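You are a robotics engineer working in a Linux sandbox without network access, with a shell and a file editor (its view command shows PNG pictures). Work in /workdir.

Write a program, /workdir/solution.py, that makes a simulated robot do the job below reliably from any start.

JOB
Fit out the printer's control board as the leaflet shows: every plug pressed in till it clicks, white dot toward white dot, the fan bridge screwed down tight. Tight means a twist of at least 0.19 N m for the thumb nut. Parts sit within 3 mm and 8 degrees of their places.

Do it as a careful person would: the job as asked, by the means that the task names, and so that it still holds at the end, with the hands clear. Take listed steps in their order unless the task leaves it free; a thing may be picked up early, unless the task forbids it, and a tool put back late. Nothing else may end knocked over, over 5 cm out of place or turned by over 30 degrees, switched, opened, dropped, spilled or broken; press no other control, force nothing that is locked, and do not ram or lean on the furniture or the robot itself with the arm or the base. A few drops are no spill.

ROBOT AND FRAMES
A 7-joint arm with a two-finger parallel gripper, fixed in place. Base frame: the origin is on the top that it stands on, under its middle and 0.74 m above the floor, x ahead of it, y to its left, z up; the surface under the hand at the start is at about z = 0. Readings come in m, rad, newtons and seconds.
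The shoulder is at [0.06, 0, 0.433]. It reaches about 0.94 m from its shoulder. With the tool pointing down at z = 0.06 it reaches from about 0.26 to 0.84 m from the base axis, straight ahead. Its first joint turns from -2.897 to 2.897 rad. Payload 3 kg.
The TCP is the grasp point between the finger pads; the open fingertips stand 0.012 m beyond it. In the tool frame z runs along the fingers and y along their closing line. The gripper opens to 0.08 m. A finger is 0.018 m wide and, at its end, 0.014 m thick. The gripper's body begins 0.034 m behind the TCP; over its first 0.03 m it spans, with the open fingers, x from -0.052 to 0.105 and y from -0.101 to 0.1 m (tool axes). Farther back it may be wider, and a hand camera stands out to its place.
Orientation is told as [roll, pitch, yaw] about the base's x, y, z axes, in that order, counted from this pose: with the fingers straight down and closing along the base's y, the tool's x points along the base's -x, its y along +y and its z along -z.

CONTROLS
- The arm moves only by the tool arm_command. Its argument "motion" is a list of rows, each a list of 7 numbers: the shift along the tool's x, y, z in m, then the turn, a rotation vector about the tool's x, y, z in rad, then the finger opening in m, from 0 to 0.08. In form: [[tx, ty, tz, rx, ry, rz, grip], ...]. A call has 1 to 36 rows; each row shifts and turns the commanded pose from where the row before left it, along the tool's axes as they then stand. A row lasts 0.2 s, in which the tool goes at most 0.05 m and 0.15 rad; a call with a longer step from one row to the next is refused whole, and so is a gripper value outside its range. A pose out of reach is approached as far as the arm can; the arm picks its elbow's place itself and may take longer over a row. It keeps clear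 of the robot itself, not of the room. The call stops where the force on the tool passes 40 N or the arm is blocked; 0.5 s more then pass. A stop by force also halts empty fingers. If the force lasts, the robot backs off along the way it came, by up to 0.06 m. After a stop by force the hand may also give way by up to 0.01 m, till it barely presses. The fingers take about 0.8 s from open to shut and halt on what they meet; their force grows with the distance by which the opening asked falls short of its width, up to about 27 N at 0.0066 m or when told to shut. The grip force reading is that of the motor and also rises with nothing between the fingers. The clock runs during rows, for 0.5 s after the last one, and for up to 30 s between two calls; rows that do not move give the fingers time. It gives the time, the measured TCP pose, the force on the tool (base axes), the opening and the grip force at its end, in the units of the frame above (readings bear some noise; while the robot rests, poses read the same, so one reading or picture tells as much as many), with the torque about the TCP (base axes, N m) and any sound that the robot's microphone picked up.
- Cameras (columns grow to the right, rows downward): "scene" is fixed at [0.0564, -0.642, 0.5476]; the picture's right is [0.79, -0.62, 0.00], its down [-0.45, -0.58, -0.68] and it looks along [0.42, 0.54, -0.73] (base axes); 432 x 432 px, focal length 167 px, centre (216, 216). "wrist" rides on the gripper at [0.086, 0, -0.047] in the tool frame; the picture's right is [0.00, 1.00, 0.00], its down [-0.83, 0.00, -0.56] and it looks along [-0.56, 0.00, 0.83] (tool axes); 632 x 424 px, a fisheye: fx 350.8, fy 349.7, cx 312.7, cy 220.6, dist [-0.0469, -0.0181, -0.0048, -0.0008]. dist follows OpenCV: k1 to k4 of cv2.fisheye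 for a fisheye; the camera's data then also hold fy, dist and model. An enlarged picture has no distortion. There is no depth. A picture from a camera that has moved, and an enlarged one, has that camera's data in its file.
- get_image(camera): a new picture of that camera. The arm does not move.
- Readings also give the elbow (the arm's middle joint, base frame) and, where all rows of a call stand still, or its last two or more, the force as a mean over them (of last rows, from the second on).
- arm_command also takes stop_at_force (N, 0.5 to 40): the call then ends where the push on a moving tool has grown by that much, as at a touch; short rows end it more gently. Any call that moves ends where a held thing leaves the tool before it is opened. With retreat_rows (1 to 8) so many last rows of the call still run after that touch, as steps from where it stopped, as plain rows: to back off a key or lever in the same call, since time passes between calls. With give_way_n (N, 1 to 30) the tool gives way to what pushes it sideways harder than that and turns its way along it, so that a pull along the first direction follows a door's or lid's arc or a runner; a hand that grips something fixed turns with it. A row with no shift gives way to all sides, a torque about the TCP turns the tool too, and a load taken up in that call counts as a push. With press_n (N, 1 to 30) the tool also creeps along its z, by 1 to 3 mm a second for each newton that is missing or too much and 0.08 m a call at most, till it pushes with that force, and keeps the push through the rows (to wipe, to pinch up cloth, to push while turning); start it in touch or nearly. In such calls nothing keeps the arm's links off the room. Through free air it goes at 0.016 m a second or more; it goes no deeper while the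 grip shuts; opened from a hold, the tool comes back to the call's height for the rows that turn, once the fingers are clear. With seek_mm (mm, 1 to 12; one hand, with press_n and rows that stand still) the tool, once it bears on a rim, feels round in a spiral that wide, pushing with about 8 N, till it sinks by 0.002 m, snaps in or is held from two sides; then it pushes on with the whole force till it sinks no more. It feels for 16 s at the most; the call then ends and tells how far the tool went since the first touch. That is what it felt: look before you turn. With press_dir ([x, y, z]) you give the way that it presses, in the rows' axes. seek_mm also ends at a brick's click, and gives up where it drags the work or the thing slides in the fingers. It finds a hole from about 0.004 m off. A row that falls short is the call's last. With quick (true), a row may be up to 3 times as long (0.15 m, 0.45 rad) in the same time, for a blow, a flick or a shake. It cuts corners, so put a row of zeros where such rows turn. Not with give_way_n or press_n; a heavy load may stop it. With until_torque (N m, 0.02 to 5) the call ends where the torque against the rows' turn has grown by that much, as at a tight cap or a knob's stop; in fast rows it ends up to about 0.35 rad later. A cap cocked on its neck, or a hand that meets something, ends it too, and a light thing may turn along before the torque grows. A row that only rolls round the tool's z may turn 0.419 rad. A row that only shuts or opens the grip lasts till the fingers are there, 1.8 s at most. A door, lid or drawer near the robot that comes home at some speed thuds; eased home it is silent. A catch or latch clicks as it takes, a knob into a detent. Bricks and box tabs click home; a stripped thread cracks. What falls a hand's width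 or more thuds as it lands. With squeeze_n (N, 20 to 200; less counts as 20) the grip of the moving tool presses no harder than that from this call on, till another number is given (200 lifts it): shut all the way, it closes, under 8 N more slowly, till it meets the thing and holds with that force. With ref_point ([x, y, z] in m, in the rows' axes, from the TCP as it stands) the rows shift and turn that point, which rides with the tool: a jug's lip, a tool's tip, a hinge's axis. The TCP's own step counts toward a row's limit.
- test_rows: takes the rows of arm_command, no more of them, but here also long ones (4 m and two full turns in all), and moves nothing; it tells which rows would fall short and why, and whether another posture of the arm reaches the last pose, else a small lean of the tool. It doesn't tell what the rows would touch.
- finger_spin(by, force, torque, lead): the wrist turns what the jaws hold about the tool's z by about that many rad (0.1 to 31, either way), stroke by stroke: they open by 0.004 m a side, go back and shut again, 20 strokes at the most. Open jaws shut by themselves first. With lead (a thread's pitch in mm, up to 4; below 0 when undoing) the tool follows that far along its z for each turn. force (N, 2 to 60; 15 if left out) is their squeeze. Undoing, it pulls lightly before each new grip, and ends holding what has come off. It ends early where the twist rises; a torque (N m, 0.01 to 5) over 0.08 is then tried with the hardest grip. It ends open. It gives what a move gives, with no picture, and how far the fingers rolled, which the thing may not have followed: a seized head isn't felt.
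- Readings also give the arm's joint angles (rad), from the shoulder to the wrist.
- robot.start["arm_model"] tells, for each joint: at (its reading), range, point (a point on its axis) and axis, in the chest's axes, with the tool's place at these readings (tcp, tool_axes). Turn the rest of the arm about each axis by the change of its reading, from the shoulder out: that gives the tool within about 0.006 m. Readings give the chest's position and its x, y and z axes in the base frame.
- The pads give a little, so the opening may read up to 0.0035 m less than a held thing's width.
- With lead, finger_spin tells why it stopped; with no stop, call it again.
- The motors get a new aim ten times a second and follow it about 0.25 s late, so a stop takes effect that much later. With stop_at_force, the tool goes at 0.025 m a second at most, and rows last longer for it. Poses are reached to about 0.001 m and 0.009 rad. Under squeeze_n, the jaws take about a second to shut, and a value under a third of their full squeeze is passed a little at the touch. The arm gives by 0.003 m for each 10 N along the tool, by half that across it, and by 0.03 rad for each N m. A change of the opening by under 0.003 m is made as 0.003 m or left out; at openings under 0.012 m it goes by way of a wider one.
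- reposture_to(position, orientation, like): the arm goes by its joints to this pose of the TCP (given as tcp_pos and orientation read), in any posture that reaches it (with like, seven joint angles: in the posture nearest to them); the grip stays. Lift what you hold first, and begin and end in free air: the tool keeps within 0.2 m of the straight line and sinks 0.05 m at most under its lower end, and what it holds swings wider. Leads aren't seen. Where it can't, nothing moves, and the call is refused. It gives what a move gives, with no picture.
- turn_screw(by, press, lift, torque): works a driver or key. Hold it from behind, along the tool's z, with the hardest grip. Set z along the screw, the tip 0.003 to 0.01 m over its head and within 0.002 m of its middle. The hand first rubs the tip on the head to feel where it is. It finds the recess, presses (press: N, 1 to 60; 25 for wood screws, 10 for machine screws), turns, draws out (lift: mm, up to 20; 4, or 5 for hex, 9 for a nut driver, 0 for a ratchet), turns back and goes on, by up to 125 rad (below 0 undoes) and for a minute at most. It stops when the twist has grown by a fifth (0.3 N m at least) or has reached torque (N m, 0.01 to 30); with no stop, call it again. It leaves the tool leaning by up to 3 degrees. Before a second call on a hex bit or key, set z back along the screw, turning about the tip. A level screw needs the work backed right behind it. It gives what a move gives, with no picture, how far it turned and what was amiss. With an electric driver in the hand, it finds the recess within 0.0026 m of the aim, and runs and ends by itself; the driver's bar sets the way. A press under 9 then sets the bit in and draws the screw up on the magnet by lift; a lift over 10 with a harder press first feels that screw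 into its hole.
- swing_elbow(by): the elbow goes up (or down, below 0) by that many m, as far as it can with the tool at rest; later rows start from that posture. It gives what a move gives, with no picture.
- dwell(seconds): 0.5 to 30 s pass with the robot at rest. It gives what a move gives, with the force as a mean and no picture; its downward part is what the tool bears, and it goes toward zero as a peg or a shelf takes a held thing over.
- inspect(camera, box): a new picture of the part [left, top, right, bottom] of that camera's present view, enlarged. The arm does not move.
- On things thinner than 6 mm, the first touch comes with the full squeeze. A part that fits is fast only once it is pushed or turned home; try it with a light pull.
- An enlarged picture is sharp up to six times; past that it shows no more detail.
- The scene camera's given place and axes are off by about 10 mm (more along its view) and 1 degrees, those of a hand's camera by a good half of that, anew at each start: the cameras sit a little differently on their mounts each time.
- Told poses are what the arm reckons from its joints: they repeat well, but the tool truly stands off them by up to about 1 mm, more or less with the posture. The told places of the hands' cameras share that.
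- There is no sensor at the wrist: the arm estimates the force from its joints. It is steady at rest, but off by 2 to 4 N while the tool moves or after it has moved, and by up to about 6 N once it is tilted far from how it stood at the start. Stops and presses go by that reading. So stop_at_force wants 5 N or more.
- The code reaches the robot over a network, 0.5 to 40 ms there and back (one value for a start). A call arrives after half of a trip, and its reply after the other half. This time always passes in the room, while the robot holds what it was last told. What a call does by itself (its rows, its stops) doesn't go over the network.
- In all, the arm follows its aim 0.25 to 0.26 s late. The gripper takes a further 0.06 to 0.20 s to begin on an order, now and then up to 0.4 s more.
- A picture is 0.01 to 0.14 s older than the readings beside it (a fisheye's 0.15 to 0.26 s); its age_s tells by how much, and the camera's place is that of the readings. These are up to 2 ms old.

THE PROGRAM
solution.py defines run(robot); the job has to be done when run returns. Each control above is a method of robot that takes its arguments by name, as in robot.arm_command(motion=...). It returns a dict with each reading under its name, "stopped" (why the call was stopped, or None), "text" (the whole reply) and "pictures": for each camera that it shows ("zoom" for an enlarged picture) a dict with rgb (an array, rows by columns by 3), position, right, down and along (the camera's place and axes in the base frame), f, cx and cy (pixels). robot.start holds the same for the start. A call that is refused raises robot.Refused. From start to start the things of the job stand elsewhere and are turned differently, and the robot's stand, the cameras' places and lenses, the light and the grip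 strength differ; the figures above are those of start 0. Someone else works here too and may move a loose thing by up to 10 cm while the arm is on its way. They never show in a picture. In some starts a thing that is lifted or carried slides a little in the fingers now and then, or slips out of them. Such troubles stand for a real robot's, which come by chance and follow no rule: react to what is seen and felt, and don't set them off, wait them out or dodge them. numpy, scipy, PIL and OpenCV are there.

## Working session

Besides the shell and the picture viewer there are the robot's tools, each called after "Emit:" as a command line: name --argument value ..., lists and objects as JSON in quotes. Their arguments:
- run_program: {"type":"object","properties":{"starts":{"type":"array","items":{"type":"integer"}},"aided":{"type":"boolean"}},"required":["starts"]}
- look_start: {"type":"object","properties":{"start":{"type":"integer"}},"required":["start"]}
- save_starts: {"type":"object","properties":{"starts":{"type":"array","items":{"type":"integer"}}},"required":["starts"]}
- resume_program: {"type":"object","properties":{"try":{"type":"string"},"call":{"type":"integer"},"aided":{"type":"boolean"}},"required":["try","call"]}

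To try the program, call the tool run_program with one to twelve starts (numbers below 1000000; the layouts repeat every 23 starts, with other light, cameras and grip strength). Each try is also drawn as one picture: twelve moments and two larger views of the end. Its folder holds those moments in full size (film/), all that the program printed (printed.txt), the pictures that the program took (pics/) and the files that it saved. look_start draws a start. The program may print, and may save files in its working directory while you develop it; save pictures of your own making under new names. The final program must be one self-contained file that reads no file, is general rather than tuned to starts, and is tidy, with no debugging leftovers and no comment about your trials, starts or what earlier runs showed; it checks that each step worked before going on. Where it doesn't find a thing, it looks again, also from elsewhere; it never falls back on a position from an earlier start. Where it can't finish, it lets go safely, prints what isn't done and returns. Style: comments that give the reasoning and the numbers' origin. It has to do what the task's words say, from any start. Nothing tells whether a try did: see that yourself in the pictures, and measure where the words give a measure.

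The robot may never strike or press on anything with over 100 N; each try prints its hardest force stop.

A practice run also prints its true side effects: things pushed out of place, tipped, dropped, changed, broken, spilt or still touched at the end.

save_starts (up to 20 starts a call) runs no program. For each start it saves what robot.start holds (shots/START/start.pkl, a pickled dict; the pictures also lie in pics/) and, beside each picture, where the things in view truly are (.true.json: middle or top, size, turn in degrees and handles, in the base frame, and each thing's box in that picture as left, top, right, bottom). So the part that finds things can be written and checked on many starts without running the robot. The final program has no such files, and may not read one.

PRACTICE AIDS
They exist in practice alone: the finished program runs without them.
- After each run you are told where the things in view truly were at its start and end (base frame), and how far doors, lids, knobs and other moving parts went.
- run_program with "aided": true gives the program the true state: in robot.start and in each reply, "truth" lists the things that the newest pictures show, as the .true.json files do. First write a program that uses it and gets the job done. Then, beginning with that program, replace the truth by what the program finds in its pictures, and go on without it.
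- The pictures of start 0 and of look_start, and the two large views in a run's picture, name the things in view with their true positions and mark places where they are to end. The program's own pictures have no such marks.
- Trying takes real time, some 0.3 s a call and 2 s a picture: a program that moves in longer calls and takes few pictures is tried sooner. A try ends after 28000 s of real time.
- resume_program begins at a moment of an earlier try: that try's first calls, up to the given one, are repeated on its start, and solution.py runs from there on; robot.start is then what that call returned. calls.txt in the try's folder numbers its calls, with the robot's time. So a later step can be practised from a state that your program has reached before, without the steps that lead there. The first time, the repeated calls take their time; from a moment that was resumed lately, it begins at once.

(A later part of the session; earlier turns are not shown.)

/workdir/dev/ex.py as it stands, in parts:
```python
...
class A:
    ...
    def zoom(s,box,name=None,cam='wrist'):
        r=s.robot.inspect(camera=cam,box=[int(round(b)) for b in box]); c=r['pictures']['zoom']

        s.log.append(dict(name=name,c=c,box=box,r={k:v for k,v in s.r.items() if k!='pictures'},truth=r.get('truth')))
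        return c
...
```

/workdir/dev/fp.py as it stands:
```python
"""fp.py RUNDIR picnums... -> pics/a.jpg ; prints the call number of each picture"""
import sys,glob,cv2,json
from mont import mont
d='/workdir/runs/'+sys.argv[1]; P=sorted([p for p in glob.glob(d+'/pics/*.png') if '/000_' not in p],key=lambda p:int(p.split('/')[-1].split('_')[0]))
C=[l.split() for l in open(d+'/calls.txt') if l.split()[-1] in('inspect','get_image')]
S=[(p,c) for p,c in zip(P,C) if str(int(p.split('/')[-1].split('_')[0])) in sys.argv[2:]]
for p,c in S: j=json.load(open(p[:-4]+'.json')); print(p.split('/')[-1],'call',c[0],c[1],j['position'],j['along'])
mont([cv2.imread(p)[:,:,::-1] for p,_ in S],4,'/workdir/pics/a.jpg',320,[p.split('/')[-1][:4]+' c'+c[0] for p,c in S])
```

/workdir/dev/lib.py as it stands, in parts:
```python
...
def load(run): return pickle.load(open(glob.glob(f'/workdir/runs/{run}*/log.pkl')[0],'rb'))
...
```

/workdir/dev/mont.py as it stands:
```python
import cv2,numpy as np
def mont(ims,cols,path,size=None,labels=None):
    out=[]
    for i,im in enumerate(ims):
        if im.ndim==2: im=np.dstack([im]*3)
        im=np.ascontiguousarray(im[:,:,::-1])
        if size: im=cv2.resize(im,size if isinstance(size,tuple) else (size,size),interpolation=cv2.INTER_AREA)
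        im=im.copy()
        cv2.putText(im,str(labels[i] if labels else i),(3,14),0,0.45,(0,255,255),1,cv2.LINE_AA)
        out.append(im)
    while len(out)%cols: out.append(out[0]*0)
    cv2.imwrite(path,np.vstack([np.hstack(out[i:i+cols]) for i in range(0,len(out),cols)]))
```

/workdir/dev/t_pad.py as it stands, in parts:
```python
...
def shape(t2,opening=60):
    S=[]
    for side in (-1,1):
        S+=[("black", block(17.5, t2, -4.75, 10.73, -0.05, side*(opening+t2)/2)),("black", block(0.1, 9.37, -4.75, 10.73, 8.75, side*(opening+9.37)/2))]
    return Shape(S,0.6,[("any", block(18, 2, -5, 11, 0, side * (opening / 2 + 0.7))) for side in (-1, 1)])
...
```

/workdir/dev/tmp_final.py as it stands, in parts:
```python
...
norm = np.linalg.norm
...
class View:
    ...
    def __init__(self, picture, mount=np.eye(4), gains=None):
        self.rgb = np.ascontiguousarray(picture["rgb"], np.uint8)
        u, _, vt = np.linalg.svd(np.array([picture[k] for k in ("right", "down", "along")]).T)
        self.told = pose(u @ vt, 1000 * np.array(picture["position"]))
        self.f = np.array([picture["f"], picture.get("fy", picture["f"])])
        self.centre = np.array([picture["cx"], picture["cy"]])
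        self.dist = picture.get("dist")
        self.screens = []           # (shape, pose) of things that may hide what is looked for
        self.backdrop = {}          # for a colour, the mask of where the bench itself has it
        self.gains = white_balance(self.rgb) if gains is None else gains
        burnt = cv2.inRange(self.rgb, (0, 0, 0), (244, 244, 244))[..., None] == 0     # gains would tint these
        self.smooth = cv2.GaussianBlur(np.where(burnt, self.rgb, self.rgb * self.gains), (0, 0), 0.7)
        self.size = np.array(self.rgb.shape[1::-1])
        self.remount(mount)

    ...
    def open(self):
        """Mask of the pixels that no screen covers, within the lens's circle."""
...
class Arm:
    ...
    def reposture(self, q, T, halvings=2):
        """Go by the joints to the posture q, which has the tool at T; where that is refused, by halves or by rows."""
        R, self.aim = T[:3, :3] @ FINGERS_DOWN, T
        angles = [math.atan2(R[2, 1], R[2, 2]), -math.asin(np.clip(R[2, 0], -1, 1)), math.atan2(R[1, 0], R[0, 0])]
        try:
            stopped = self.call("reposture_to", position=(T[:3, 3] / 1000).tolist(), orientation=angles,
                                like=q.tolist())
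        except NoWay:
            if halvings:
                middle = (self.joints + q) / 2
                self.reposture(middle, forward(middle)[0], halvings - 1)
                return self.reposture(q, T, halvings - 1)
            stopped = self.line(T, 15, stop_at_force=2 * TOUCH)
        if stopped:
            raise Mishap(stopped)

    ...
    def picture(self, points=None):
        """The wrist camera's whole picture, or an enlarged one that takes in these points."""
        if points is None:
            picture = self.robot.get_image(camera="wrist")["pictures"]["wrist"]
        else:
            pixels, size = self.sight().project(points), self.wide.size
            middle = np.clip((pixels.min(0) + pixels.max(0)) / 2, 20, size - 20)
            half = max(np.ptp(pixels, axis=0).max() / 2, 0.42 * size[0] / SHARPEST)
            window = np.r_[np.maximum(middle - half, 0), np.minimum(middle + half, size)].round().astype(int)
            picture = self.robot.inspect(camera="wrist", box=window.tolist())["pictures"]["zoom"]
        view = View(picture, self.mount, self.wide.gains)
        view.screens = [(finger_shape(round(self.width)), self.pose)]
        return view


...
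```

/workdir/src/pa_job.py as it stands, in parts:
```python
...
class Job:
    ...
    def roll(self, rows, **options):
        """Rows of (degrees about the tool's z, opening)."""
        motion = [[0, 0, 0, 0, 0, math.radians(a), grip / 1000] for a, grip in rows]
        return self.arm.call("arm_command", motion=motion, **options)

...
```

Emit:
run_program --starts '[124,125,126,127,128,129,130,131,132,133,134,135]'

```text
start 124: the program ran to its end; ended at 1609 s after 1005 calls; force stops 1, the hardest at 41 N; side effects: none; picture: runs/046_start124/film.png
truly, at the start (base frame, m): fan bridge middle [0.527, -0.086, 0.007], turned -79.0 degrees; white spacer middle [0.294, 0.252, 0.017], turned 60.0 degrees; white spacer middle [0.631, -0.028, 0.017], turned 163.0 degrees; blue motor driver middle [0.369, -0.027, 0.008], turned 53.0 degrees; blue motor driver middle [0.375, 0.287, 0.008], turned 87.0 degrees; blue motor driver middle [0.41, 0.041, 0.008], turned 143.0 degrees; blue motor driver middle [0.366, 0.093, 0.011], turned 148.0 degrees; gold motor driver middle [0.269, 0.203, 0.008], turned -59.0 degrees; green terminal plug middle [0.662, 0.262, 0.008], turned 25.0 degrees; green terminal plug middle [0.622, 0.134, 0.012], turned 180.0 degrees; green terminal plug middle [0.642, 0.088, 0.008], turned -126.0 degrees; red fuse middle [0.426, -0.01, 0.003], turned -46.0 degrees; yellow fuse middle [0.803, -0.048, 0.003], turned -69.0 degrees; orange relay middle [0.248, 0.021, 0.015], turned -84.0 degrees; wireless module middle [0.849, 0.157, 0.026], turned -5.0 degrees; thumb nut middle [0.294, -0.078, 0.007], turned 45.0 degrees
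truly, at the end (base frame, m): fan bridge middle [0.501, 0.185, 0.052], turned 0.0 degrees; white spacer middle [0.596, 0.185, 0.028], turned -146.0 degrees; green terminal plug middle [0.46, 0.11, 0.022], turned 0.0 degrees; green terminal plug middle [0.408, 0.11, 0.022], turned 1.0 degrees; green terminal plug middle [0.434, 0.11, 0.022], turned 0.0 degrees; red fuse middle [0.488, 0.11, 0.021], turned 0.0 degrees; yellow fuse middle [0.51, 0.11, 0.021], turned -180.0 degrees; orange relay middle [0.538, 0.11, 0.023], turned 0.0 degrees; wireless module middle [0.568, 0.11, 0.031], turned 0.0 degrees; teal firmware stick middle [0.594, 0.11, 0.032], turned 0.0 degrees; thumb nut middle [0.596, 0.185, 0.056], turned 23.0 degrees; leaflet middle [0.571, 0.427, 0.133], turned -6.0 degrees; plug holder middle [0.776, 0.128, 0.006], turned -5.0 degrees; driver holder middle [0.228, 0.086, 0.006], turned -3.0 degrees

start 125: the program ran to its end; ended at 1407 s after 874 calls; force stops 1, the hardest at 40 N; side effects: none; picture: runs/046_start125/film.png
truly, at the start (base frame, m): fan bridge middle [0.067, -0.435, 0.007], turned -90.0 degrees; white spacer middle [0.026, -0.575, 0.017], turned -57.0 degrees; white spacer middle [0.29, -0.7, 0.017], turned 156.0 degrees; blue motor driver middle [0.391, -0.295, 0.008], turned -98.0 degrees; blue motor driver middle [0.158, -0.303, 0.008], turned 148.0 degrees; blue motor driver middle [0.297, -0.478, 0.011], turned -51.0 degrees; blue motor driver middle [0.174, -0.025, 0.008], turned 46.0 degrees; gold motor driver middle [-0.014, -0.331, 0.008], turned 63.0 degrees; green terminal plug middle [0.066, -0.649, 0.008], turned 174.0 degrees; green terminal plug middle [0.285, -0.613, 0.008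], turned -165.0 degrees; green terminal plug middle [-0.105, -0.638, 0.008], turned 43.0 degrees; red fuse middle [0.204, -0.65, 0.009], turned -95.0 degrees; yellow fuse middle [0.12, -0.484, 0.007], turned 178.0 degrees; orange relay middle [0.056, -0.222, 0.009], turned -59.0 degrees; wireless module middle [0.157, -0.78, 0.026], turned -101.0 degrees; teal firmware stick middle [0.093, -0.742, 0.027], turned -101.0 degrees
truly, at the end (base frame, m): fan bridge middle [0.235, -0.45, 0.052], turned -90.0 degrees; white spacer middle [0.235, -0.546, 0.028], turned 132.0 degrees; green terminal plug middle [0.16, -0.384, 0.022], turned -90.0 degrees; green terminal plug middle [0.16, -0.358, 0.022], turned -91.0 degrees; green terminal plug middle [0.16, -0.41, 0.022], turned -89.0 degrees; red fuse middle [0.16, -0.438, 0.021], turned -90.0 degrees; yellow fuse middle [0.16, -0.46, 0.021], turned -90.0 degrees; orange relay middle [0.16, -0.488, 0.023], turned -91.0 degrees; wireless module middle [0.16, -0.518, 0.031], turned -90.0 degrees; teal firmware stick middle [0.16, -0.545, 0.032], turned -90.0 degrees; thumb nut middle [0.235, -0.354, 0.056], turned 85.0 degrees; thumb nut middle [0.235, -0.546, 0.056], turned 159.0 degrees; leaflet middle [0.473, -0.567, 0.133], turned -80.0 degrees; plug holder middle [0.137, -0.704, 0.006], turned -101.0 degrees; driver holder middle [0.17, -0.19, 0.006], turned -90.0 degrees

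start 126: the program ran to its end; ended at 1306 s after 806 calls; force stops 0; side effects: none; picture: runs/046_start126/film.png
truly, at the start (base frame, m): fan bridge middle [0.384, -0.385, 0.007], turned 123.0 degrees; white spacer middle [0.357, -0.189, 0.017], turned -88.0 degrees; white spacer middle [0.515, -0.376, 0.017], turned 102.0 degrees; blue motor driver middle [0.32, -0.103, 0.013], turned -46.0 degrees; blue motor driver middle [0.478, 0.109, 0.008], turned 166.0 degrees; blue motor driver middle [0.345, 0.148, 0.008], turned -154.0 degrees; blue motor driver middle [0.468, 0.017, 0.008], turned 104.0 degrees; gold motor driver middle [0.457, -0.276, 0.008], turned 36.0 degrees; green terminal plug middle [0.567, -0.369, 0.008], turned 131.0 degrees; green terminal plug middle [0.662, -0.224, 0.012], turned -167.0 degrees; green terminal plug middle [0.735, -0.314, 0.008], turned -121.0 degrees; red fuse middle [0.537, -0.503, 0.003], turned -18.0 degrees; yellow fuse middle [0.781, -0.334, 0.003], turned 38.0 degrees; orange relay middle [0.651, -0.158, 0.011], turned 69.0 degrees; wireless module middle [0.78, -0.45, 0.026], turned -42.0 degrees; teal firmware stick middle [0.714, -0.485, 0.027], turned -42.0 degrees
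truly, at the end (base frame, m): fan bridge middle [0.555, -0.152, 0.052], turned 135.0 degrees; white spacer middle [0.623, -0.22, 0.028], turned 85.0 degrees; blue motor driver middle [0.578, -0.175, 0.023], turned -45.0 degrees; green terminal plug middle [0.455, -0.158, 0.022], turned -44.0 degrees; green terminal plug middle [0.437, -0.14, 0.022], turned -45.0 degrees; green terminal plug middle [0.474, -0.177, 0.022], turned -44.0 degrees; red fuse middle [0.494, -0.197, 0.021], turned -45.0 degrees; yellow fuse middle [0.509, -0.212, 0.021], turned -45.0 degrees; orange relay middle [0.529, -0.232, 0.023], turned -45.0 degrees; wireless module middle [0.55, -0.253, 0.031], turned -45.0 degrees; teal firmware stick middle [0.569, -0.271, 0.032], turned 135.0 degrees; thumb nut middle [0.623, -0.22, 0.056], turned 134.0 degrees; leaflet middle [0.781, -0.012, 0.133], turned -46.0 degrees; plug holder middle [0.705, -0.429, 0.006], turned -42.0 degrees; driver holder middle [0.281, 0.001, 0.006], turned -45.0 degrees

start 127: the program ran to its end; ended at 1324 s after 826 calls; force stops 0; side effects: none; picture: runs/046_start127/film.png
truly, at the start (base frame, m): fan bridge middle [0.598, 0.378, 0.007], turned 75.0 degrees; white spacer middle [0.725, 0.091, 0.017], turned 126.0 degrees; white spacer middle [0.502, 0.295, 0.017], turned 122.0 degrees; blue motor driver middle [0.739, 0.206, 0.015], turned -148.0 degrees; blue motor driver middle [0.691, 0.373, 0.008], turned 92.0 degrees; gold motor driver middle [0.683, 0.255, 0.008], turned -127.0 degrees; green terminal plug middle [0.359, 0.379, 0.008], turned 148.0 degrees; green terminal plug middle [0.339, 0.087, 0.014], turned 108.0 degrees; green terminal plug middle [0.431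, 0.074, 0.012], turned 38.0 degrees; red fuse middle [0.255, 0.346, 0.003], turned -72.0 degrees; yellow fuse middle [0.398, 0.442, 0.003], turned 96.0 degrees; orange relay middle [0.715, 0.305, 0.009], turned 31.0 degrees; wireless module middle [0.221, 0.101, 0.026], turned 176.0 degrees; teal firmware stick middle [0.25, 0.169, 0.027], turned 176.0 degrees; thumb nut middle [0.745, 0.356, 0.007], turned -153.0 degrees; thumb nut middle [0.389, 0.272, 0.007], turned -69.0 degrees
truly, at the end (base frame, m): fan bridge middle [0.55, 0.115, 0.052], turned 0.0 degrees; white spacer middle [0.454, 0.116, 0.028], turned 127.0 degrees; green terminal plug middle [0.59, 0.19, 0.022], turned 180.0 degrees; green terminal plug middle [0.616, 0.19, 0.022], turned 180.0 degrees; green terminal plug middle [0.642, 0.19, 0.023], turned -179.0 degrees; red fuse middle [0.562, 0.19, 0.021], turned 179.0 degrees; yellow fuse middle [0.54, 0.19, 0.021], turned 180.0 degrees; orange relay middle [0.512, 0.19, 0.023], turned 180.0 degrees; wireless module middle [0.482, 0.19, 0.031], turned -180.0 degrees; teal firmware stick middle [0.456, 0.19, 0.032], turned 0.0 degrees; thumb nut middle [0.454, 0.115, 0.056], turned -74.0 degrees; plug holder middle [0.293, 0.132, 0.006], turned 176.0 degrees; leaflet middle [0.515, -0.124, 0.133], turned 171.0 degrees; driver holder middle [0.818, 0.186, 0.006], turned 179.0 degrees

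start 128: the program ran to its end; ended at 1374 s after 860 calls; force stops 1, the hardest at 40 N; side effects: none; picture: runs/046_start128/film.png
truly, at the start (base frame, m): fan bridge middle [0.472, 0.235, 0.007], turned -135.0 degrees; white spacer middle [0.485, 0.335, 0.017], turned 26.0 degrees; white spacer middle [0.569, 0.367, 0.017], turned -10.0 degrees; blue motor driver middle [0.675, 0.226, 0.011], turned 73.0 degrees; blue motor driver middle [0.835, 0.221, 0.008], turned -134.0 degrees; blue motor driver middle [0.778, 0.296, 0.012], turned -28.0 degrees; blue motor driver middle [0.444, 0.363, 0.008], turned 78.0 degrees; gold motor driver middle [0.543, 0.451, 0.008], turned 61.0 degrees; green terminal plug middle [0.322, 0.131, 0.008], turned -173.0 degrees; green terminal plug middle [0.363, 0.227, 0.008], turned 76.0 degrees; green terminal plug middle [0.288, 0.297, 0.008], turned -108.0 degrees; red fuse middle [0.435, 0.095, 0.007], turned -128.0 degrees; yellow fuse middle [0.377, -0.107, 0.009], turned -66.0 degrees; orange relay middle [0.647, 0.262, 0.009], turned -47.0 degrees; wireless module middle [0.338, -0.133, 0.026], turned -115.0 degrees; teal firmware stick middle [0.286, -0.081, 0.027], turned -115.0 degrees
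truly, at the end (base frame, m): fan bridge middle [0.591, 0.117, 0.052], turned -135.0 degrees; white spacer middle [0.523, 0.049, 0.028], turned -28.0 degrees; green terminal plug middle [0.584, 0.216, 0.022], turned -135.0 degrees; green terminal plug middle [0.602, 0.235, 0.022], turned -135.0 degrees; green terminal plug middle [0.566, 0.198, 0.022], turned -135.0 degrees; red fuse middle [0.546, 0.178, 0.021], turned -135.0 degrees; yellow fuse middle [0.53, 0.163, 0.021], turned -135.0 degrees; orange relay middle [0.511, 0.143, 0.023], turned -135.0 degrees; wireless module middle [0.488, 0.121, 0.031], turned -135.0 degrees; teal firmware stick middle [0.471, 0.103, 0.032], turned 45.0 degrees; thumb nut middle [0.523, 0.049, 0.056], turned -18.0 degrees; leaflet middle [0.672, -0.07, 0.133], turned -139.0 degrees; plug holder middle [0.336, -0.055, 0.006], turned -116.0 degrees; driver holder middle [0.728, 0.346, 0.006], turned -135.0 degrees

start 129: the program ran to its end; ended at 1401 s after 866 calls; force stops 1, the hardest at 43 N; side effects: none; picture: runs/046_start129/film.png
truly, at the start (base frame, m): fan bridge middle [0.292, 0.169, 0.007], turned 26.0 degrees; white spacer middle [0.67, 0.105, 0.017], turned -138.0 degrees; white spacer middle [0.223, -0.273, 0.017], turned 42.0 degrees; blue motor driver middle [0.716, 0.125, 0.008], turned -80.0 degrees; blue motor driver middle [0.84, 0.154, 0.008], turned -139.0 degrees; blue motor driver middle [0.632, 0.323, 0.014], turned -14.0 degrees; blue motor driver middle [0.528, 0.24, 0.008], turned -91.0 degrees; gold motor driver middle [0.398, 0.354, 0.008], turned -92.0 degrees; green terminal plug middle [0.265, -0.062, 0.014], turned -146.0 degrees; green terminal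 plug middle [0.164, 0.041, 0.008], turned -67.0 degrees; green terminal plug middle [0.324, 0.064, 0.008], turned 109.0 degrees; red fuse middle [0.442, -0.049, 0.007], turned -137.0 degrees; yellow fuse middle [0.345, -0.246, 0.003], turned 134.0 degrees; orange relay middle [0.454, 0.226, 0.009], turned 21.0 degrees; wireless module middle [0.265, -0.166, 0.026], turned -135.0 degrees; teal firmware stick middle [0.233, -0.099, 0.027], turned -135.0 degrees
truly, at the end (base frame, m): fan bridge middle [0.52, 0.047, 0.052], turned -135.0 degrees; white spacer middle [0.452, -0.022, 0.028], turned 97.0 degrees; blue motor driver middle [0.497, 0.023, 0.023], turned -135.0 degrees; blue motor driver middle [0.52, 0.046, 0.023], turned -135.0 degrees; gold motor driver middle [0.474, 0.001, 0.023], turned -135.0 degrees; green terminal plug middle [0.513, 0.146, 0.022], turned -135.0 degrees; green terminal plug middle [0.495, 0.127, 0.022], turned -135.0 degrees; green terminal plug middle [0.532, 0.164, 0.022], turned -135.0 degrees; red fuse middle [0.475, 0.108, 0.021], turned -135.0 degrees; yellow fuse middle [0.46, 0.092, 0.022], turned -135.0 degrees; orange relay middle [0.44, 0.072, 0.023], turned -136.0 degrees; wireless module middle [0.419, 0.051, 0.031], turned -135.0 degrees; teal firmware stick middle [0.4, 0.032, 0.032], turned 47.0 degrees; thumb nut middle [0.588, 0.114, 0.056], turned -167.0 degrees; thumb nut middle [0.452, -0.022, 0.056], turned 45.0 degrees; plug holder middle [0.29, -0.092, 0.006], turned -135.0 degrees

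start 130: the program ran to its end; ended at 1372 s after 840 calls; force stops 0; side effects: none; picture: runs/046_start130/film.png
truly, at the start (base frame, m): fan bridge middle [0.472, 0.233, 0.007], turned -135.0 degrees; white spacer middle [0.662, 0.436, 0.017], turned 154.0 degrees; white spacer middle [0.197, 0.206, 0.017], turned -29.0 degrees; blue motor driver middle [0.754, 0.188, 0.008], turned 143.0 degrees; blue motor driver middle [0.606, 0.344, 0.013], turned 146.0 degrees; blue motor driver middle [0.407, 0.253, 0.008], turned 160.0 degrees; blue motor driver middle [0.857, 0.166, 0.008], turned -37.0 degrees; gold motor driver middle [0.725, 0.257, 0.011], turned -36.0 degrees; green terminal plug middle [0.348, -0.227, 0.008], turned -25.0 degrees; green terminal plug middle [0.424, -0.118, 0.008], turned 162.0 degrees; green terminal plug middle [0.475, -0.033, 0.008], turned 64.0 degrees; red fuse middle [0.429, 0.112, 0.007], turned 40.0 degrees; yellow fuse middle [0.428, 0.308, 0.003], turned -130.0 degrees; orange relay middle [0.57, 0.39, 0.009], turned -113.0 degrees; wireless module middle [0.331, -0.075, 0.026], turned -129.0 degrees; teal firmware stick middle [0.292, -0.012, 0.027], turned -129.0 degrees
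truly, at the end (base frame, m): fan bridge middle [0.591, 0.116, 0.052], turned -135.0 degrees; white spacer middle [0.523, 0.049, 0.028], turned -160.0 degrees; green terminal plug middle [0.566, 0.198, 0.022], turned -135.0 degrees; green terminal plug middle [0.584, 0.216, 0.022], turned -135.0 degrees; green terminal plug middle [0.602, 0.235, 0.022], turned -136.0 degrees; red fuse middle [0.546, 0.178, 0.021], turned -136.0 degrees; yellow fuse middle [0.53, 0.163, 0.021], turned -135.0 degrees; orange relay middle [0.511, 0.143, 0.023], turned -135.0 degrees; wireless module middle [0.489, 0.122, 0.031], turned -134.0 degrees; teal firmware stick middle [0.471, 0.103, 0.032], turned -135.0 degrees; thumb nut middle [0.658, 0.185, 0.056], turned -163.0 degrees; thumb nut middle [0.523, 0.049, 0.056], turned 178.0 degrees; leaflet middle [0.671, -0.109, 0.133], turned -147.0 degrees; plug holder middle [0.348, 0.001, 0.006], turned -129.0 degrees; driver holder middle [0.711, 0.352, 0.006], turned -133.0 degrees

start 131: the program ran to its end; ended at 1567 s after 937 calls; force stops 0; side effects: none; picture: runs/046_start131/film.png
truly, at the start (base frame, m): fan bridge middle [0.426, 0.192, 0.007], turned -132.0 degrees; white spacer middle [0.52, 0.344, 0.017], turned -34.0 degrees; white spacer middle [0.302, 0.021, 0.017], turned 132.0 degrees; blue motor driver middle [0.431, 0.397, 0.008], turned 128.0 degrees; blue motor driver middle [0.661, 0.282, 0.014], turned 121.0 degrees; blue motor driver middle [0.556, 0.281, 0.012], turned -152.0 degrees; blue motor driver middle [0.617, 0.216, 0.01], turned -144.0 degrees; gold motor driver middle [0.373, 0.269, 0.008], turned 154.0 degrees; green terminal plug middle [0.263, 0.134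, 0.008], turned 39.0 degrees; green terminal plug middle [0.4, -0.06, 0.014], turned 79.0 degrees; red fuse middle [0.251, 0.062, 0.003], turned 173.0 degrees; yellow fuse middle [0.332, -0.149, 0.009], turned -62.0 degrees; orange relay middle [0.341, 0.303, 0.009], turned -73.0 degrees; wireless module middle [0.311, -0.199, 0.026], turned -135.0 degrees; teal firmware stick middle [0.279, -0.133, 0.027], turned -135.0 degrees; thumb nut middle [0.725, 0.038, 0.007], turned -124.0 degrees
truly, at the end (base frame, m): fan bridge middle [0.52, 0.046, 0.052], turned -135.0 degrees; white spacer middle [0.452, -0.022, 0.028], turned -131.0 degrees; green terminal plug middle [0.513, 0.146, 0.022], turned -136.0 degrees; green terminal plug middle [0.495, 0.127, 0.022], turned -135.0 degrees; green terminal plug middle [0.531, 0.164, 0.022], turned -136.0 degrees; red fuse middle [0.475, 0.108, 0.021], turned -134.0 degrees; yellow fuse middle [0.46, 0.092, 0.021], turned -135.0 degrees; orange relay middle [0.44, 0.072, 0.023], turned -135.0 degrees; wireless module middle [0.419, 0.05, 0.031], turned -135.0 degrees; teal firmware stick middle [0.4, 0.033, 0.032], turned 44.0 degrees; thumb nut middle [0.452, -0.022, 0.056], turned -17.0 degrees; plug holder middle [0.336, -0.126, 0.006], turned -134.0 degrees; leaflet middle [0.605, -0.207, 0.133], turned -143.0 degrees; driver holder middle [0.654, 0.326, 0.006], turned -135.0 degrees

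start 132: the program ran to its end; ended at 1689 s after 1030 calls; force stops 1, the hardest at 40 N; side effects: none; picture: runs/046_start132/film.png
truly, at the start (base frame, m): fan bridge middle [0.522, 0.283, 0.007], turned -135.0 degrees; white spacer middle [0.417, 0.402, 0.017], turned -154.0 degrees; white spacer middle [0.558, 0.087, 0.017], turned -151.0 degrees; blue motor driver middle [0.511, 0.49, 0.008], turned 106.0 degrees; blue motor driver middle [0.646, 0.417, 0.008], turned 162.0 degrees; blue motor driver middle [0.559, 0.507, 0.008], turned 134.0 degrees; blue motor driver middle [0.47, 0.343, 0.008], turned 121.0 degrees; gold motor driver middle [0.828, 0.256, 0.008], turned -104.0 degrees; green terminal plug middle [0.442, 0.372, 0.008], turned -60.0 degrees; green terminal plug middle [0.674, 0.093, 0.008], turned -23.0 degrees; green terminal plug middle [0.401, 0.078, 0.014], turned -145.0 degrees; red fuse middle [0.575, -0.002, 0.003], turned -148.0 degrees; yellow fuse middle [0.268, -0.06, 0.003], turned 30.0 degrees; orange relay middle [0.799, 0.296, 0.009], turned -145.0 degrees; wireless module middle [0.347, 0.009, 0.026], turned -146.0 degrees; teal firmware stick middle [0.329, 0.081, 0.027], turned -146.0 degrees
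truly, at the end (base frame, m): fan bridge middle [0.662, 0.188, 0.053], turned -135.0 degrees; white spacer middle [0.594, 0.12, 0.028], turned -160.0 degrees; green terminal plug middle [0.655, 0.287, 0.022], turned -135.0 degrees; green terminal plug middle [0.673, 0.305, 0.022], turned -135.0 degrees; green terminal plug middle [0.636, 0.269, 0.022], turned -134.0 degrees; red fuse middle [0.617, 0.249, 0.021], turned 45.0 degrees; yellow fuse middle [0.601, 0.233, 0.021], turned -135.0 degrees; orange relay middle [0.581, 0.214, 0.023], turned -135.0 degrees; wireless module middle [0.56, 0.193, 0.031], turned -136.0 degrees; teal firmware stick middle [0.542, 0.175, 0.032], turned 45.0 degrees; thumb nut middle [0.593, 0.119, 0.057], turned -60.0 degrees; leaflet middle [0.814, 0.024, 0.133], turned -143.0 degrees; plug holder middle [0.386, 0.077, 0.006], turned -146.0 degrees; driver holder middle [0.799, 0.417, 0.006], turned -135.0 degrees

start 133: the program ran to its end; ended at 1693 s after 1055 calls; force stops 0; side effects: none; picture: runs/046_start133/film.png
truly, at the start (base frame, m): fan bridge middle [0.621, 0.168, 0.007], turned 2.0 degrees; white spacer middle [0.659, 0.095, 0.017], turned -68.0 degrees; white spacer middle [0.668, 0.398, 0.017], turned -173.0 degrees; blue motor driver middle [0.298, 0.337, 0.011], turned 105.0 degrees; blue motor driver middle [0.281, 0.268, 0.014], turned -173.0 degrees; blue motor driver middle [0.177, 0.411, 0.008], turned -169.0 degrees; blue motor driver middle [0.412, 0.121, 0.008], turned 25.0 degrees; gold motor driver middle [0.329, 0.074, 0.008], turned -75.0 degrees; green terminal plug middle [0.87, 0.182, 0.008], turned -36.0 degrees; green terminal plug middle [0.771, 0.144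, 0.008], turned 178.0 degrees; green terminal plug middle [0.866, 0.246, 0.014], turned -31.0 degrees; red fuse middle [0.73, 0.286, 0.009], turned -156.0 degrees; yellow fuse middle [0.648, 0.28, 0.003], turned 146.0 degrees; orange relay middle [0.612, 0.392, 0.012], turned 90.0 degrees; wireless module middle [0.844, 0.314, 0.026], turned 0.0 degrees; teal firmware stick middle [0.82, 0.244, 0.027], turned 0.0 degrees
truly, at the end (base frame, m): fan bridge middle [0.501, 0.335, 0.052], turned 0.0 degrees; white spacer middle [0.596, 0.335, 0.028], turned -79.0 degrees; blue motor driver middle [0.5, 0.335, 0.023], turned 0.0 degrees; blue motor driver middle [0.436, 0.335, 0.023], turned 0.0 degrees; blue motor driver middle [0.468, 0.335, 0.023], turned 0.0 degrees; gold motor driver middle [0.564, 0.335, 0.023], turned 0.0 degrees; green terminal plug middle [0.434, 0.26, 0.022], turned 0.0 degrees; green terminal plug middle [0.408, 0.26, 0.022], turned 1.0 degrees; green terminal plug middle [0.46, 0.26, 0.022], turned 0.0 degrees; red fuse middle [0.488, 0.26, 0.021], turned -1.0 degrees; yellow fuse middle [0.51, 0.26, 0.021], turned 0.0 degrees; orange relay middle [0.538, 0.26, 0.023], turned 0.0 degrees; wireless module middle [0.568, 0.26, 0.031], turned 0.0 degrees; teal firmware stick middle [0.593, 0.26, 0.032], turned 180.0 degrees; thumb nut middle [0.596, 0.335, 0.056], turned -6.0 degrees; thumb nut middle [0.404, 0.335, 0.056], turned -89.0 degrees

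start 134: the program ran to its end; ended at 1432 s after 901 calls; force stops 1, the hardest at 47 N; side effects: none; picture: runs/046_start134/film.png
truly, at the start (base frame, m): fan bridge middle [0.512, 0.019, 0.007], turned 0.0 degrees; white spacer middle [0.688, -0.028, 0.017], turned -4.0 degrees; white spacer middle [0.476, -0.09, 0.017], turned -59.0 degrees; blue motor driver middle [0.444, 0.25, 0.012], turned 168.0 degrees; blue motor driver middle [0.528, -0.061, 0.008], turned -26.0 degrees; blue motor driver middle [0.302, -0.026, 0.008], turned -144.0 degrees; gold motor driver middle [0.407, 0.288, 0.008], turned 178.0 degrees; green terminal plug middle [0.364, 0.081, 0.01], turned -163.0 degrees; green terminal plug middle [0.612, -0.1, 0.008], turned 178.0 degrees; green terminal plug middle [0.554, 0.071, 0.012], turned 176.0 degrees; red fuse middle [0.805, -0.042, 0.003], turned -13.0 degrees; yellow fuse middle [0.83, 0.23, 0.003], turned -51.0 degrees; orange relay middle [0.336, -0.071, 0.009], turned 0.0 degrees; teal firmware stick middle [0.786, 0.081, 0.027], turned -3.0 degrees; thumb nut middle [0.398, -0.083, 0.007], turned -78.0 degrees; thumb nut middle [0.699, 0.236, 0.007], turned -149.0 degrees
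truly, at the end (base frame, m): fan bridge middle [0.501, 0.185, 0.052], turned 0.0 degrees; white spacer middle [0.596, 0.185, 0.028], turned 76.0 degrees; green terminal plug middle [0.408, 0.11, 0.022], turned 0.0 degrees; green terminal plug middle [0.46, 0.11, 0.022], turned 1.0 degrees; green terminal plug middle [0.434, 0.11, 0.022], turned 1.0 degrees; red fuse middle [0.488, 0.11, 0.021], turned -1.0 degrees; yellow fuse middle [0.51, 0.11, 0.021], turned 1.0 degrees; orange relay middle [0.538, 0.11, 0.023], turned 0.0 degrees; wireless module middle [0.568, 0.11, 0.031], turned 0.0 degrees; teal firmware stick middle [0.594, 0.11, 0.032], turned 0.0 degrees; thumb nut middle [0.596, 0.185, 0.056], turned -100.0 degrees; plug holder middle [0.743, 0.119, 0.006], turned -3.0 degrees; leaflet middle [0.446, 0.431, 0.133], turned 4.0 degrees; driver holder middle [0.243, 0.12, 0.006], turned 1.0 degrees

start 135: the program ran to its end; ended at 1463 s after 896 calls; force stops 1, the hardest at 40 N; side effects: none; picture: runs/046_start135/film.png
truly, at the start (base frame, m): fan bridge middle [0.55, 0.282, 0.007], turned -180.0 degrees; white spacer middle [0.519, 0.354, 0.017], turned -41.0 degrees; white spacer middle [0.368, 0.044, 0.017], turned -54.0 degrees; blue motor driver middle [0.694, 0.183, 0.008], turned -103.0 degrees; blue motor driver middle [0.72, 0.07, 0.008], turned -110.0 degrees; blue motor driver middle [0.721, 0.315, 0.008], turned -56.0 degrees; blue motor driver middle [0.57, 0.049, 0.008], turned 136.0 degrees; gold motor driver middle [0.804, 0.043, 0.008], turned 129.0 degrees; green terminal plug middle [0.35, 0.398, 0.008], turned 27.0 degrees; green terminal plug middle [0.175, 0.186, 0.008], turned -153.0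 degrees; green terminal plug middle [0.282, 0.378, 0.008], turned 103.0 degrees; red fuse middle [0.308, 0.075, 0.003], turned 58.0 degrees; yellow fuse middle [0.453, 0.372, 0.003], turned -27.0 degrees; orange relay middle [0.698, 0.134, 0.009], turned -9.0 degrees; wireless module middle [0.22, 0.181, 0.026], turned -172.0 degrees; teal firmware stick middle [0.234, 0.254, 0.027], turned -172.0 degrees
truly, at the end (base frame, m): fan bridge middle [0.55, 0.115, 0.052], turned -180.0 degrees; white spacer middle [0.454, 0.116, 0.028], turned -45.0 degrees; green terminal plug middle [0.642, 0.19, 0.022], turned -180.0 degrees; green terminal plug middle [0.59, 0.19, 0.022], turned -180.0 degrees; green terminal plug middle [0.616, 0.19, 0.022], turned -179.0 degrees; red fuse middle [0.562, 0.19, 0.021], turned 180.0 degrees; yellow fuse middle [0.54, 0.19, 0.021], turned 179.0 degrees; orange relay middle [0.512, 0.19, 0.023], turned -180.0 degrees; wireless module middle [0.482, 0.19, 0.031], turned 180.0 degrees; teal firmware stick middle [0.456, 0.19, 0.032], turned 180.0 degrees; thumb nut middle [0.646, 0.115, 0.056], turned 51.0 degrees; thumb nut middle [0.454, 0.115, 0.056], turned -28.0 degrees; plug holder middle [0.284, 0.226, 0.006], turned -172.0 degrees; leaflet middle [0.508, -0.141, 0.133], turned 180.0 degrees; driver holder middle [0.81, 0.18, 0.006], turned -180.0 degrees
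```

```bash
cd /workdir; for d in runs/046_*; do echo "$d: $(wc -c < $d/printed.txt) $(head -c 200 $d/printed.txt)"; done; ls runs/046_start124 runs/046_start124/film; ls runs/046_start124/pics | tail -4; cmp solution.py dev/final_v3.py && echo same
```

```text
runs/046_start124: 0 
runs/046_start125: 0 
runs/046_start126: 0 
runs/046_start127: 0 
runs/046_start128: 0 
runs/046_start129: 0 
runs/046_start130: 0 
runs/046_start131: 0 
runs/046_start132: 0 
runs/046_start133: 0 
runs/046_start134: 0 
runs/046_start135: 0 
runs/046_start124:
calls.txt
film
film.png
pics
printed.txt
solution.py

runs/046_start124/film:
00_0s.png
01_43s.png
02_99s.png
03_156s.png
04_246s.png
05_376s.png
06_580s.png
07_715s.png
08_891s.png
09_1098s.png
10_1358s.png
11_1609s.png
966_zoom.json
966_zoom.png
968_zoom.json
968_zoom.png
same
```

View /workdir/runs/046_start132/film.png

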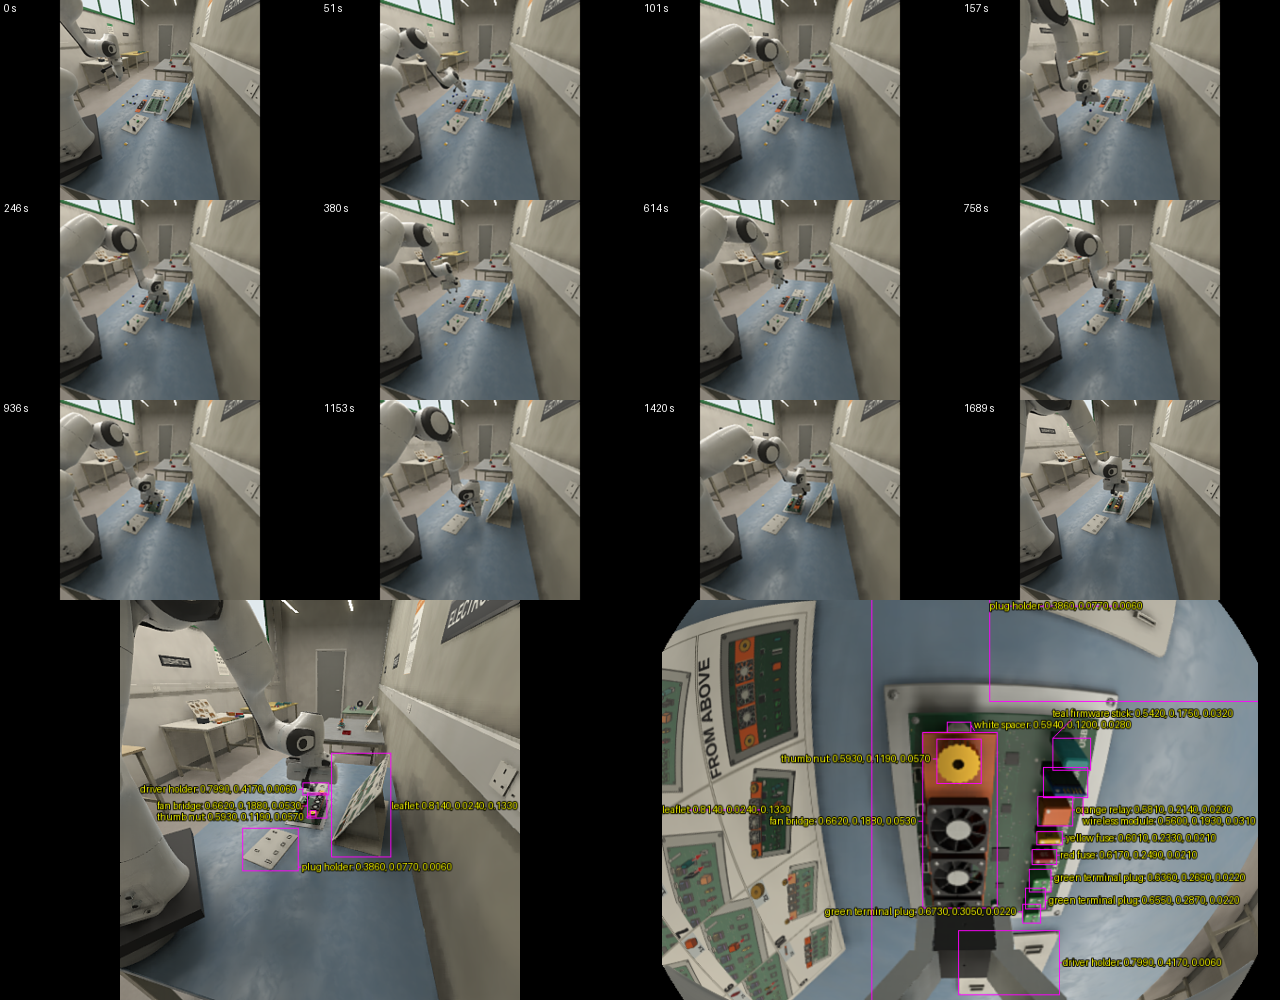

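```bash
cd /workdir; cat runs/046_start124/pics/968_zoom.json | head -c 600; echo; cat > dev/t_chk.py <<'E'
import numpy as np,json,glob,cv2,os,math
B={124:(.501,.185,0),125:(.235,-.45,-90),126:(.555,-.152,-45),127:(.55,.115,180),128:(.591,.117,-135),129:(.52,.047,-135),130:(.591,.116,-135),131:(.52,.046,-135),132:(.662,.188,-135),133:(.501,.335,0),134:(.501,.185,0),135:(.55,.115,180)}
rows=[]
for s,(x,y,a) in B.items():
    d=f'/workdir/runs/046_start{s}'; u=np.array([math.cos(math.radians(a)),math.sin(math.radians(a)),0])
    fs=sorted(glob.glob(d+'/pics/*zoom.json'),key=lambda f:int(os.path.basename(f).split('_')[0])); J=[json.load(open(f)) for f in fs]; row=[]
    for k in (-64,-32,0,32,64):
        p=np.array([x,y,.024])+k/1000*u; best=None
        for f,j in zip(fs,J):
            v=p-np.array(j['position']); z=v@j['along']
            if not 0<z<.25: continue
            px=np.array([j['cx']+j['f']*(v@j['right'])/z,j['cy']+j['f']*(v@j['down'])/z])
            im=None
            if np.linalg.norm(px-316)*z/j['f']<.014 and int(os.path.basename(f).split('_')[0])<560: best=(f,px,j['f']*.028/z)
        if best is None: row.append(np.zeros((150,150,3),np.uint8)); continue
        im=cv2.imread(best[0][:-4]+'png'); h,w=im.shape[:2]; r=int(min(best[2],h/2,w/2))
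        c=cv2.resize(im[h//2-r:h//2+r,w//2-r:w//2+r],(150,150),interpolation=cv2.INTER_AREA)
        cv2.putText(c,f"{s}:{os.path.basename(best[0]).split('_')[0]}",(2,12),0,.4,(0,255,255),1); row.append(c)
    rows.append(np.hstack(row))
    calls=[l.split() for l in open(d+'/calls.txt') if l[0].isdigit()]
    g=[int(c[0]) for c in calls if c[-1]=='get_image' and int(c[0])>62]
    print(s,'wide looks after survey:',[(n,''.join({'arm_command':'a','reposture_to':'r','inspect':'i','get_image':'G'}[c[-1]] for c in calls if n-14<=int(c[0])<=n)) for n in g])
cv2.imwrite('/workdir/pics/a.jpg',np.hstack([np.vstack(rows[:6]),np.vstack(rows[6:])]))
E
python dev/t_chk.py
```

```text
{"position": [0.4909, 0.1854, 0.1216], "right": [0.0019, -1.0, 0.008], "down": [-0.8232, 0.003, 0.5676], "along": [-0.5676, -0.0077, -0.8232], "f": 842.5, "cx": 343.9, "cy": 34.1, "age_s": 0.195}
124 wide looks after survey: [(262, 'arrriaaaarraarG'), (298, 'riaaaarrriaaarG'), (586, 'riaaaarrrraarrG'), (597, 'arrGiriaaaaaarG'), (623, 'aaaarrraaaaarrG'), (634, 'arrGiriaaaaaarG')]
125 wide looks after survey: [(101, 'aaarrrriaaaarrG'), (497, 'rrirriaaaaaarrG')]
126 wide looks after survey: [(334, 'arrrriaaaaaarrG')]
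127 wide looks after survey: []
128 wide looks after survey: [(89, 'aarrrrriaaaarrG'), (322, 'riaaaarrrraarrG')]
129 wide looks after survey: [(284, 'aaiaiaaaaaarirG'), (286, 'iaiaaaaaarirGrG'), (290, 'aaaaarirGrGirrG'), (292, 'aaarirGrGirrGrG'), (295, 'rirGrGirrGrGrrG'), (297, 'rGrGirrGrGrrGrG'), (299, 'rGirrGrGrrGrGrG'), (301, 'irrGrGrrGrGrGrG'), (304, 'GrGrrGrGrGrGirG'), (545, 'aarriaaaaaarirG'), (547, 'rriaaaaaarirGrG'), (551, 'aaaaarirGrGirrG'), (553, 'aaarirGrGirrGrG'), (556, 'rirGrGirrGrGrrG')]
130 wide looks after survey: []
131 wide looks after survey: [(839, 'aaaarriaaaaaarG')]
132 wide looks after survey: [(117, 'aaarriaaaaraarG'), (399, 'rriaaaarrraarrG'), (414, 'iiiiirriaaaaarG'), (429, 'iiirriaaaaaarrG'), (552, 'rriaaaarrrraarG'), (655, 'aaaaaariariarrG'), (861, 'aaaririaaaaaarG'), (913, 'arrrriaaaaraarG')]
133 wide looks after survey: [(93, 'rriaaaarraarrrG'), (224, 'riaaaarrraarrrG'), (442, 'aaaariaaaaraarG'), (688, 'aariariaaaaaarG'), (700, 'arGiiriaaaaaarG'), (801, 'iaaaaaaariaarrG')]
134 wide looks after survey: [(333, 'ariarrriaaaaarG'), (438, 'rrriaaaarraarrG'), (449, 'arrGiriaaaaaarG'), (740, 'aariaaaarrraarG'), (772, 'iaiarrriaaaaarG'), (824, 'aaaaaaaaaraaarG')]
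135 wide looks after survey: [(791, 'iaaaariaaaaaarG')]
```

View /workdir/pics/a.jpg

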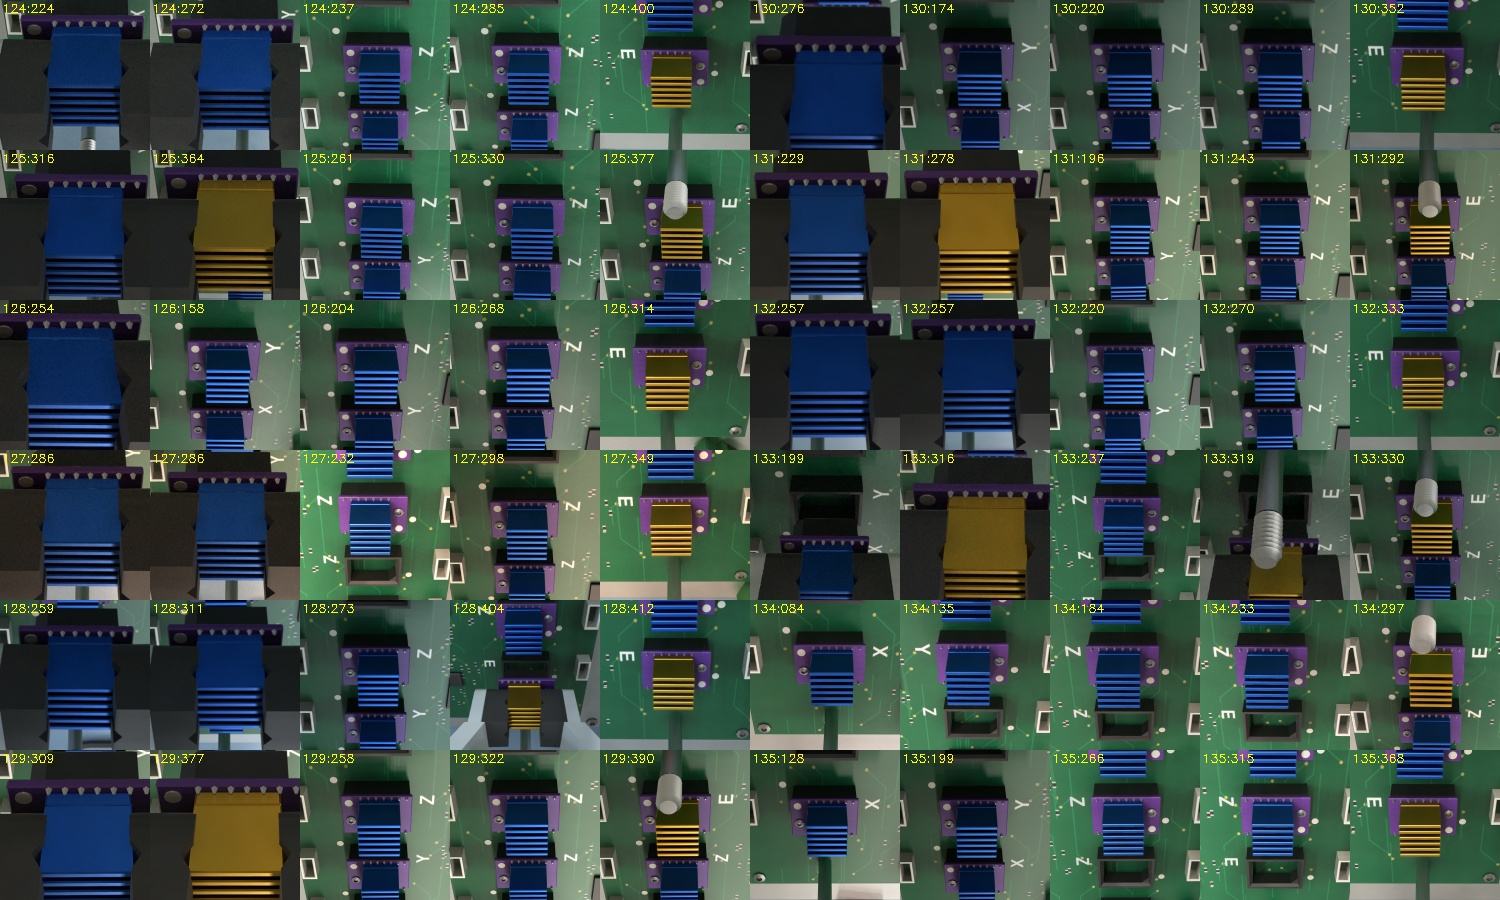

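```bash
cd /workdir; python - <<'E'
s=open('dev/t_chk.py').read()
s=s.replace("<.014 and","<.005 and j['position'][2]>.118 and 0.075<632*z/j['f']<.125 and").replace("for k in (-64,-32,0,32,64)","for k in (-64,-32,32)").replace("    print(s,'wide","    0 and print(s,'wide").replace("np.hstack([np.vstack(rows[:6]),np.vstack(rows[6:])])","np.hstack([np.vstack(rows[i:i+4]) for i in (0,4,8)])")
open('dev/t_chk2.py','w').write(s)
E
python dev/t_chk2.py; cp pics/a.jpg pics/b.jpg; cd dev; python fp.py 046_start129 287 302 305 548 557 >/dev/null 2>&1 || python fp.py 046_start129 287,302,305,548,557; python -c "
import cv2; i=cv2.imread('../pics/a.jpg'); k=1000/i.shape[1]; cv2.imwrite('../pics/a.jpg',cv2.resize(i,None,fx=k,fy=k,interpolation=cv2.INTER_AREA))"
```

```text
Traceback (most recent call last):
  File "/workdir/dev/fp.py", line 8, in <module>
    mont([cv2.imread(p)[:,:,::-1] for p,_ in S],4,'/workdir/pics/a.jpg',320,[p.split('/')[-1][:4]+' c'+c[0] for p,c in S])
    ~~~~^^^^^^^^^^^^^^^^^^^^^^^^^^^^^^^^^^^^^^^^^^^^^^^^^^^^^^^^^^^^^^^^^^^^^^^^^^^^^^^^^^^^^^^^^^^^^^^^^^^^^^^^^^^^^^^^^^
  File "/workdir/dev/mont.py", line 12, in mont
    cv2.imwrite(path,np.vstack([np.hstack(out[i:i+cols]) for i in range(0,len(out),cols)]))
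                     ~~~~~~~~~^^^^^^^^^^^^^^^^^^^^^^^^^^^^^^^^^^^^^^^^^^^^^^^^^^^^^^^^^^^^
ValueError: need at least one array to concatenate
```

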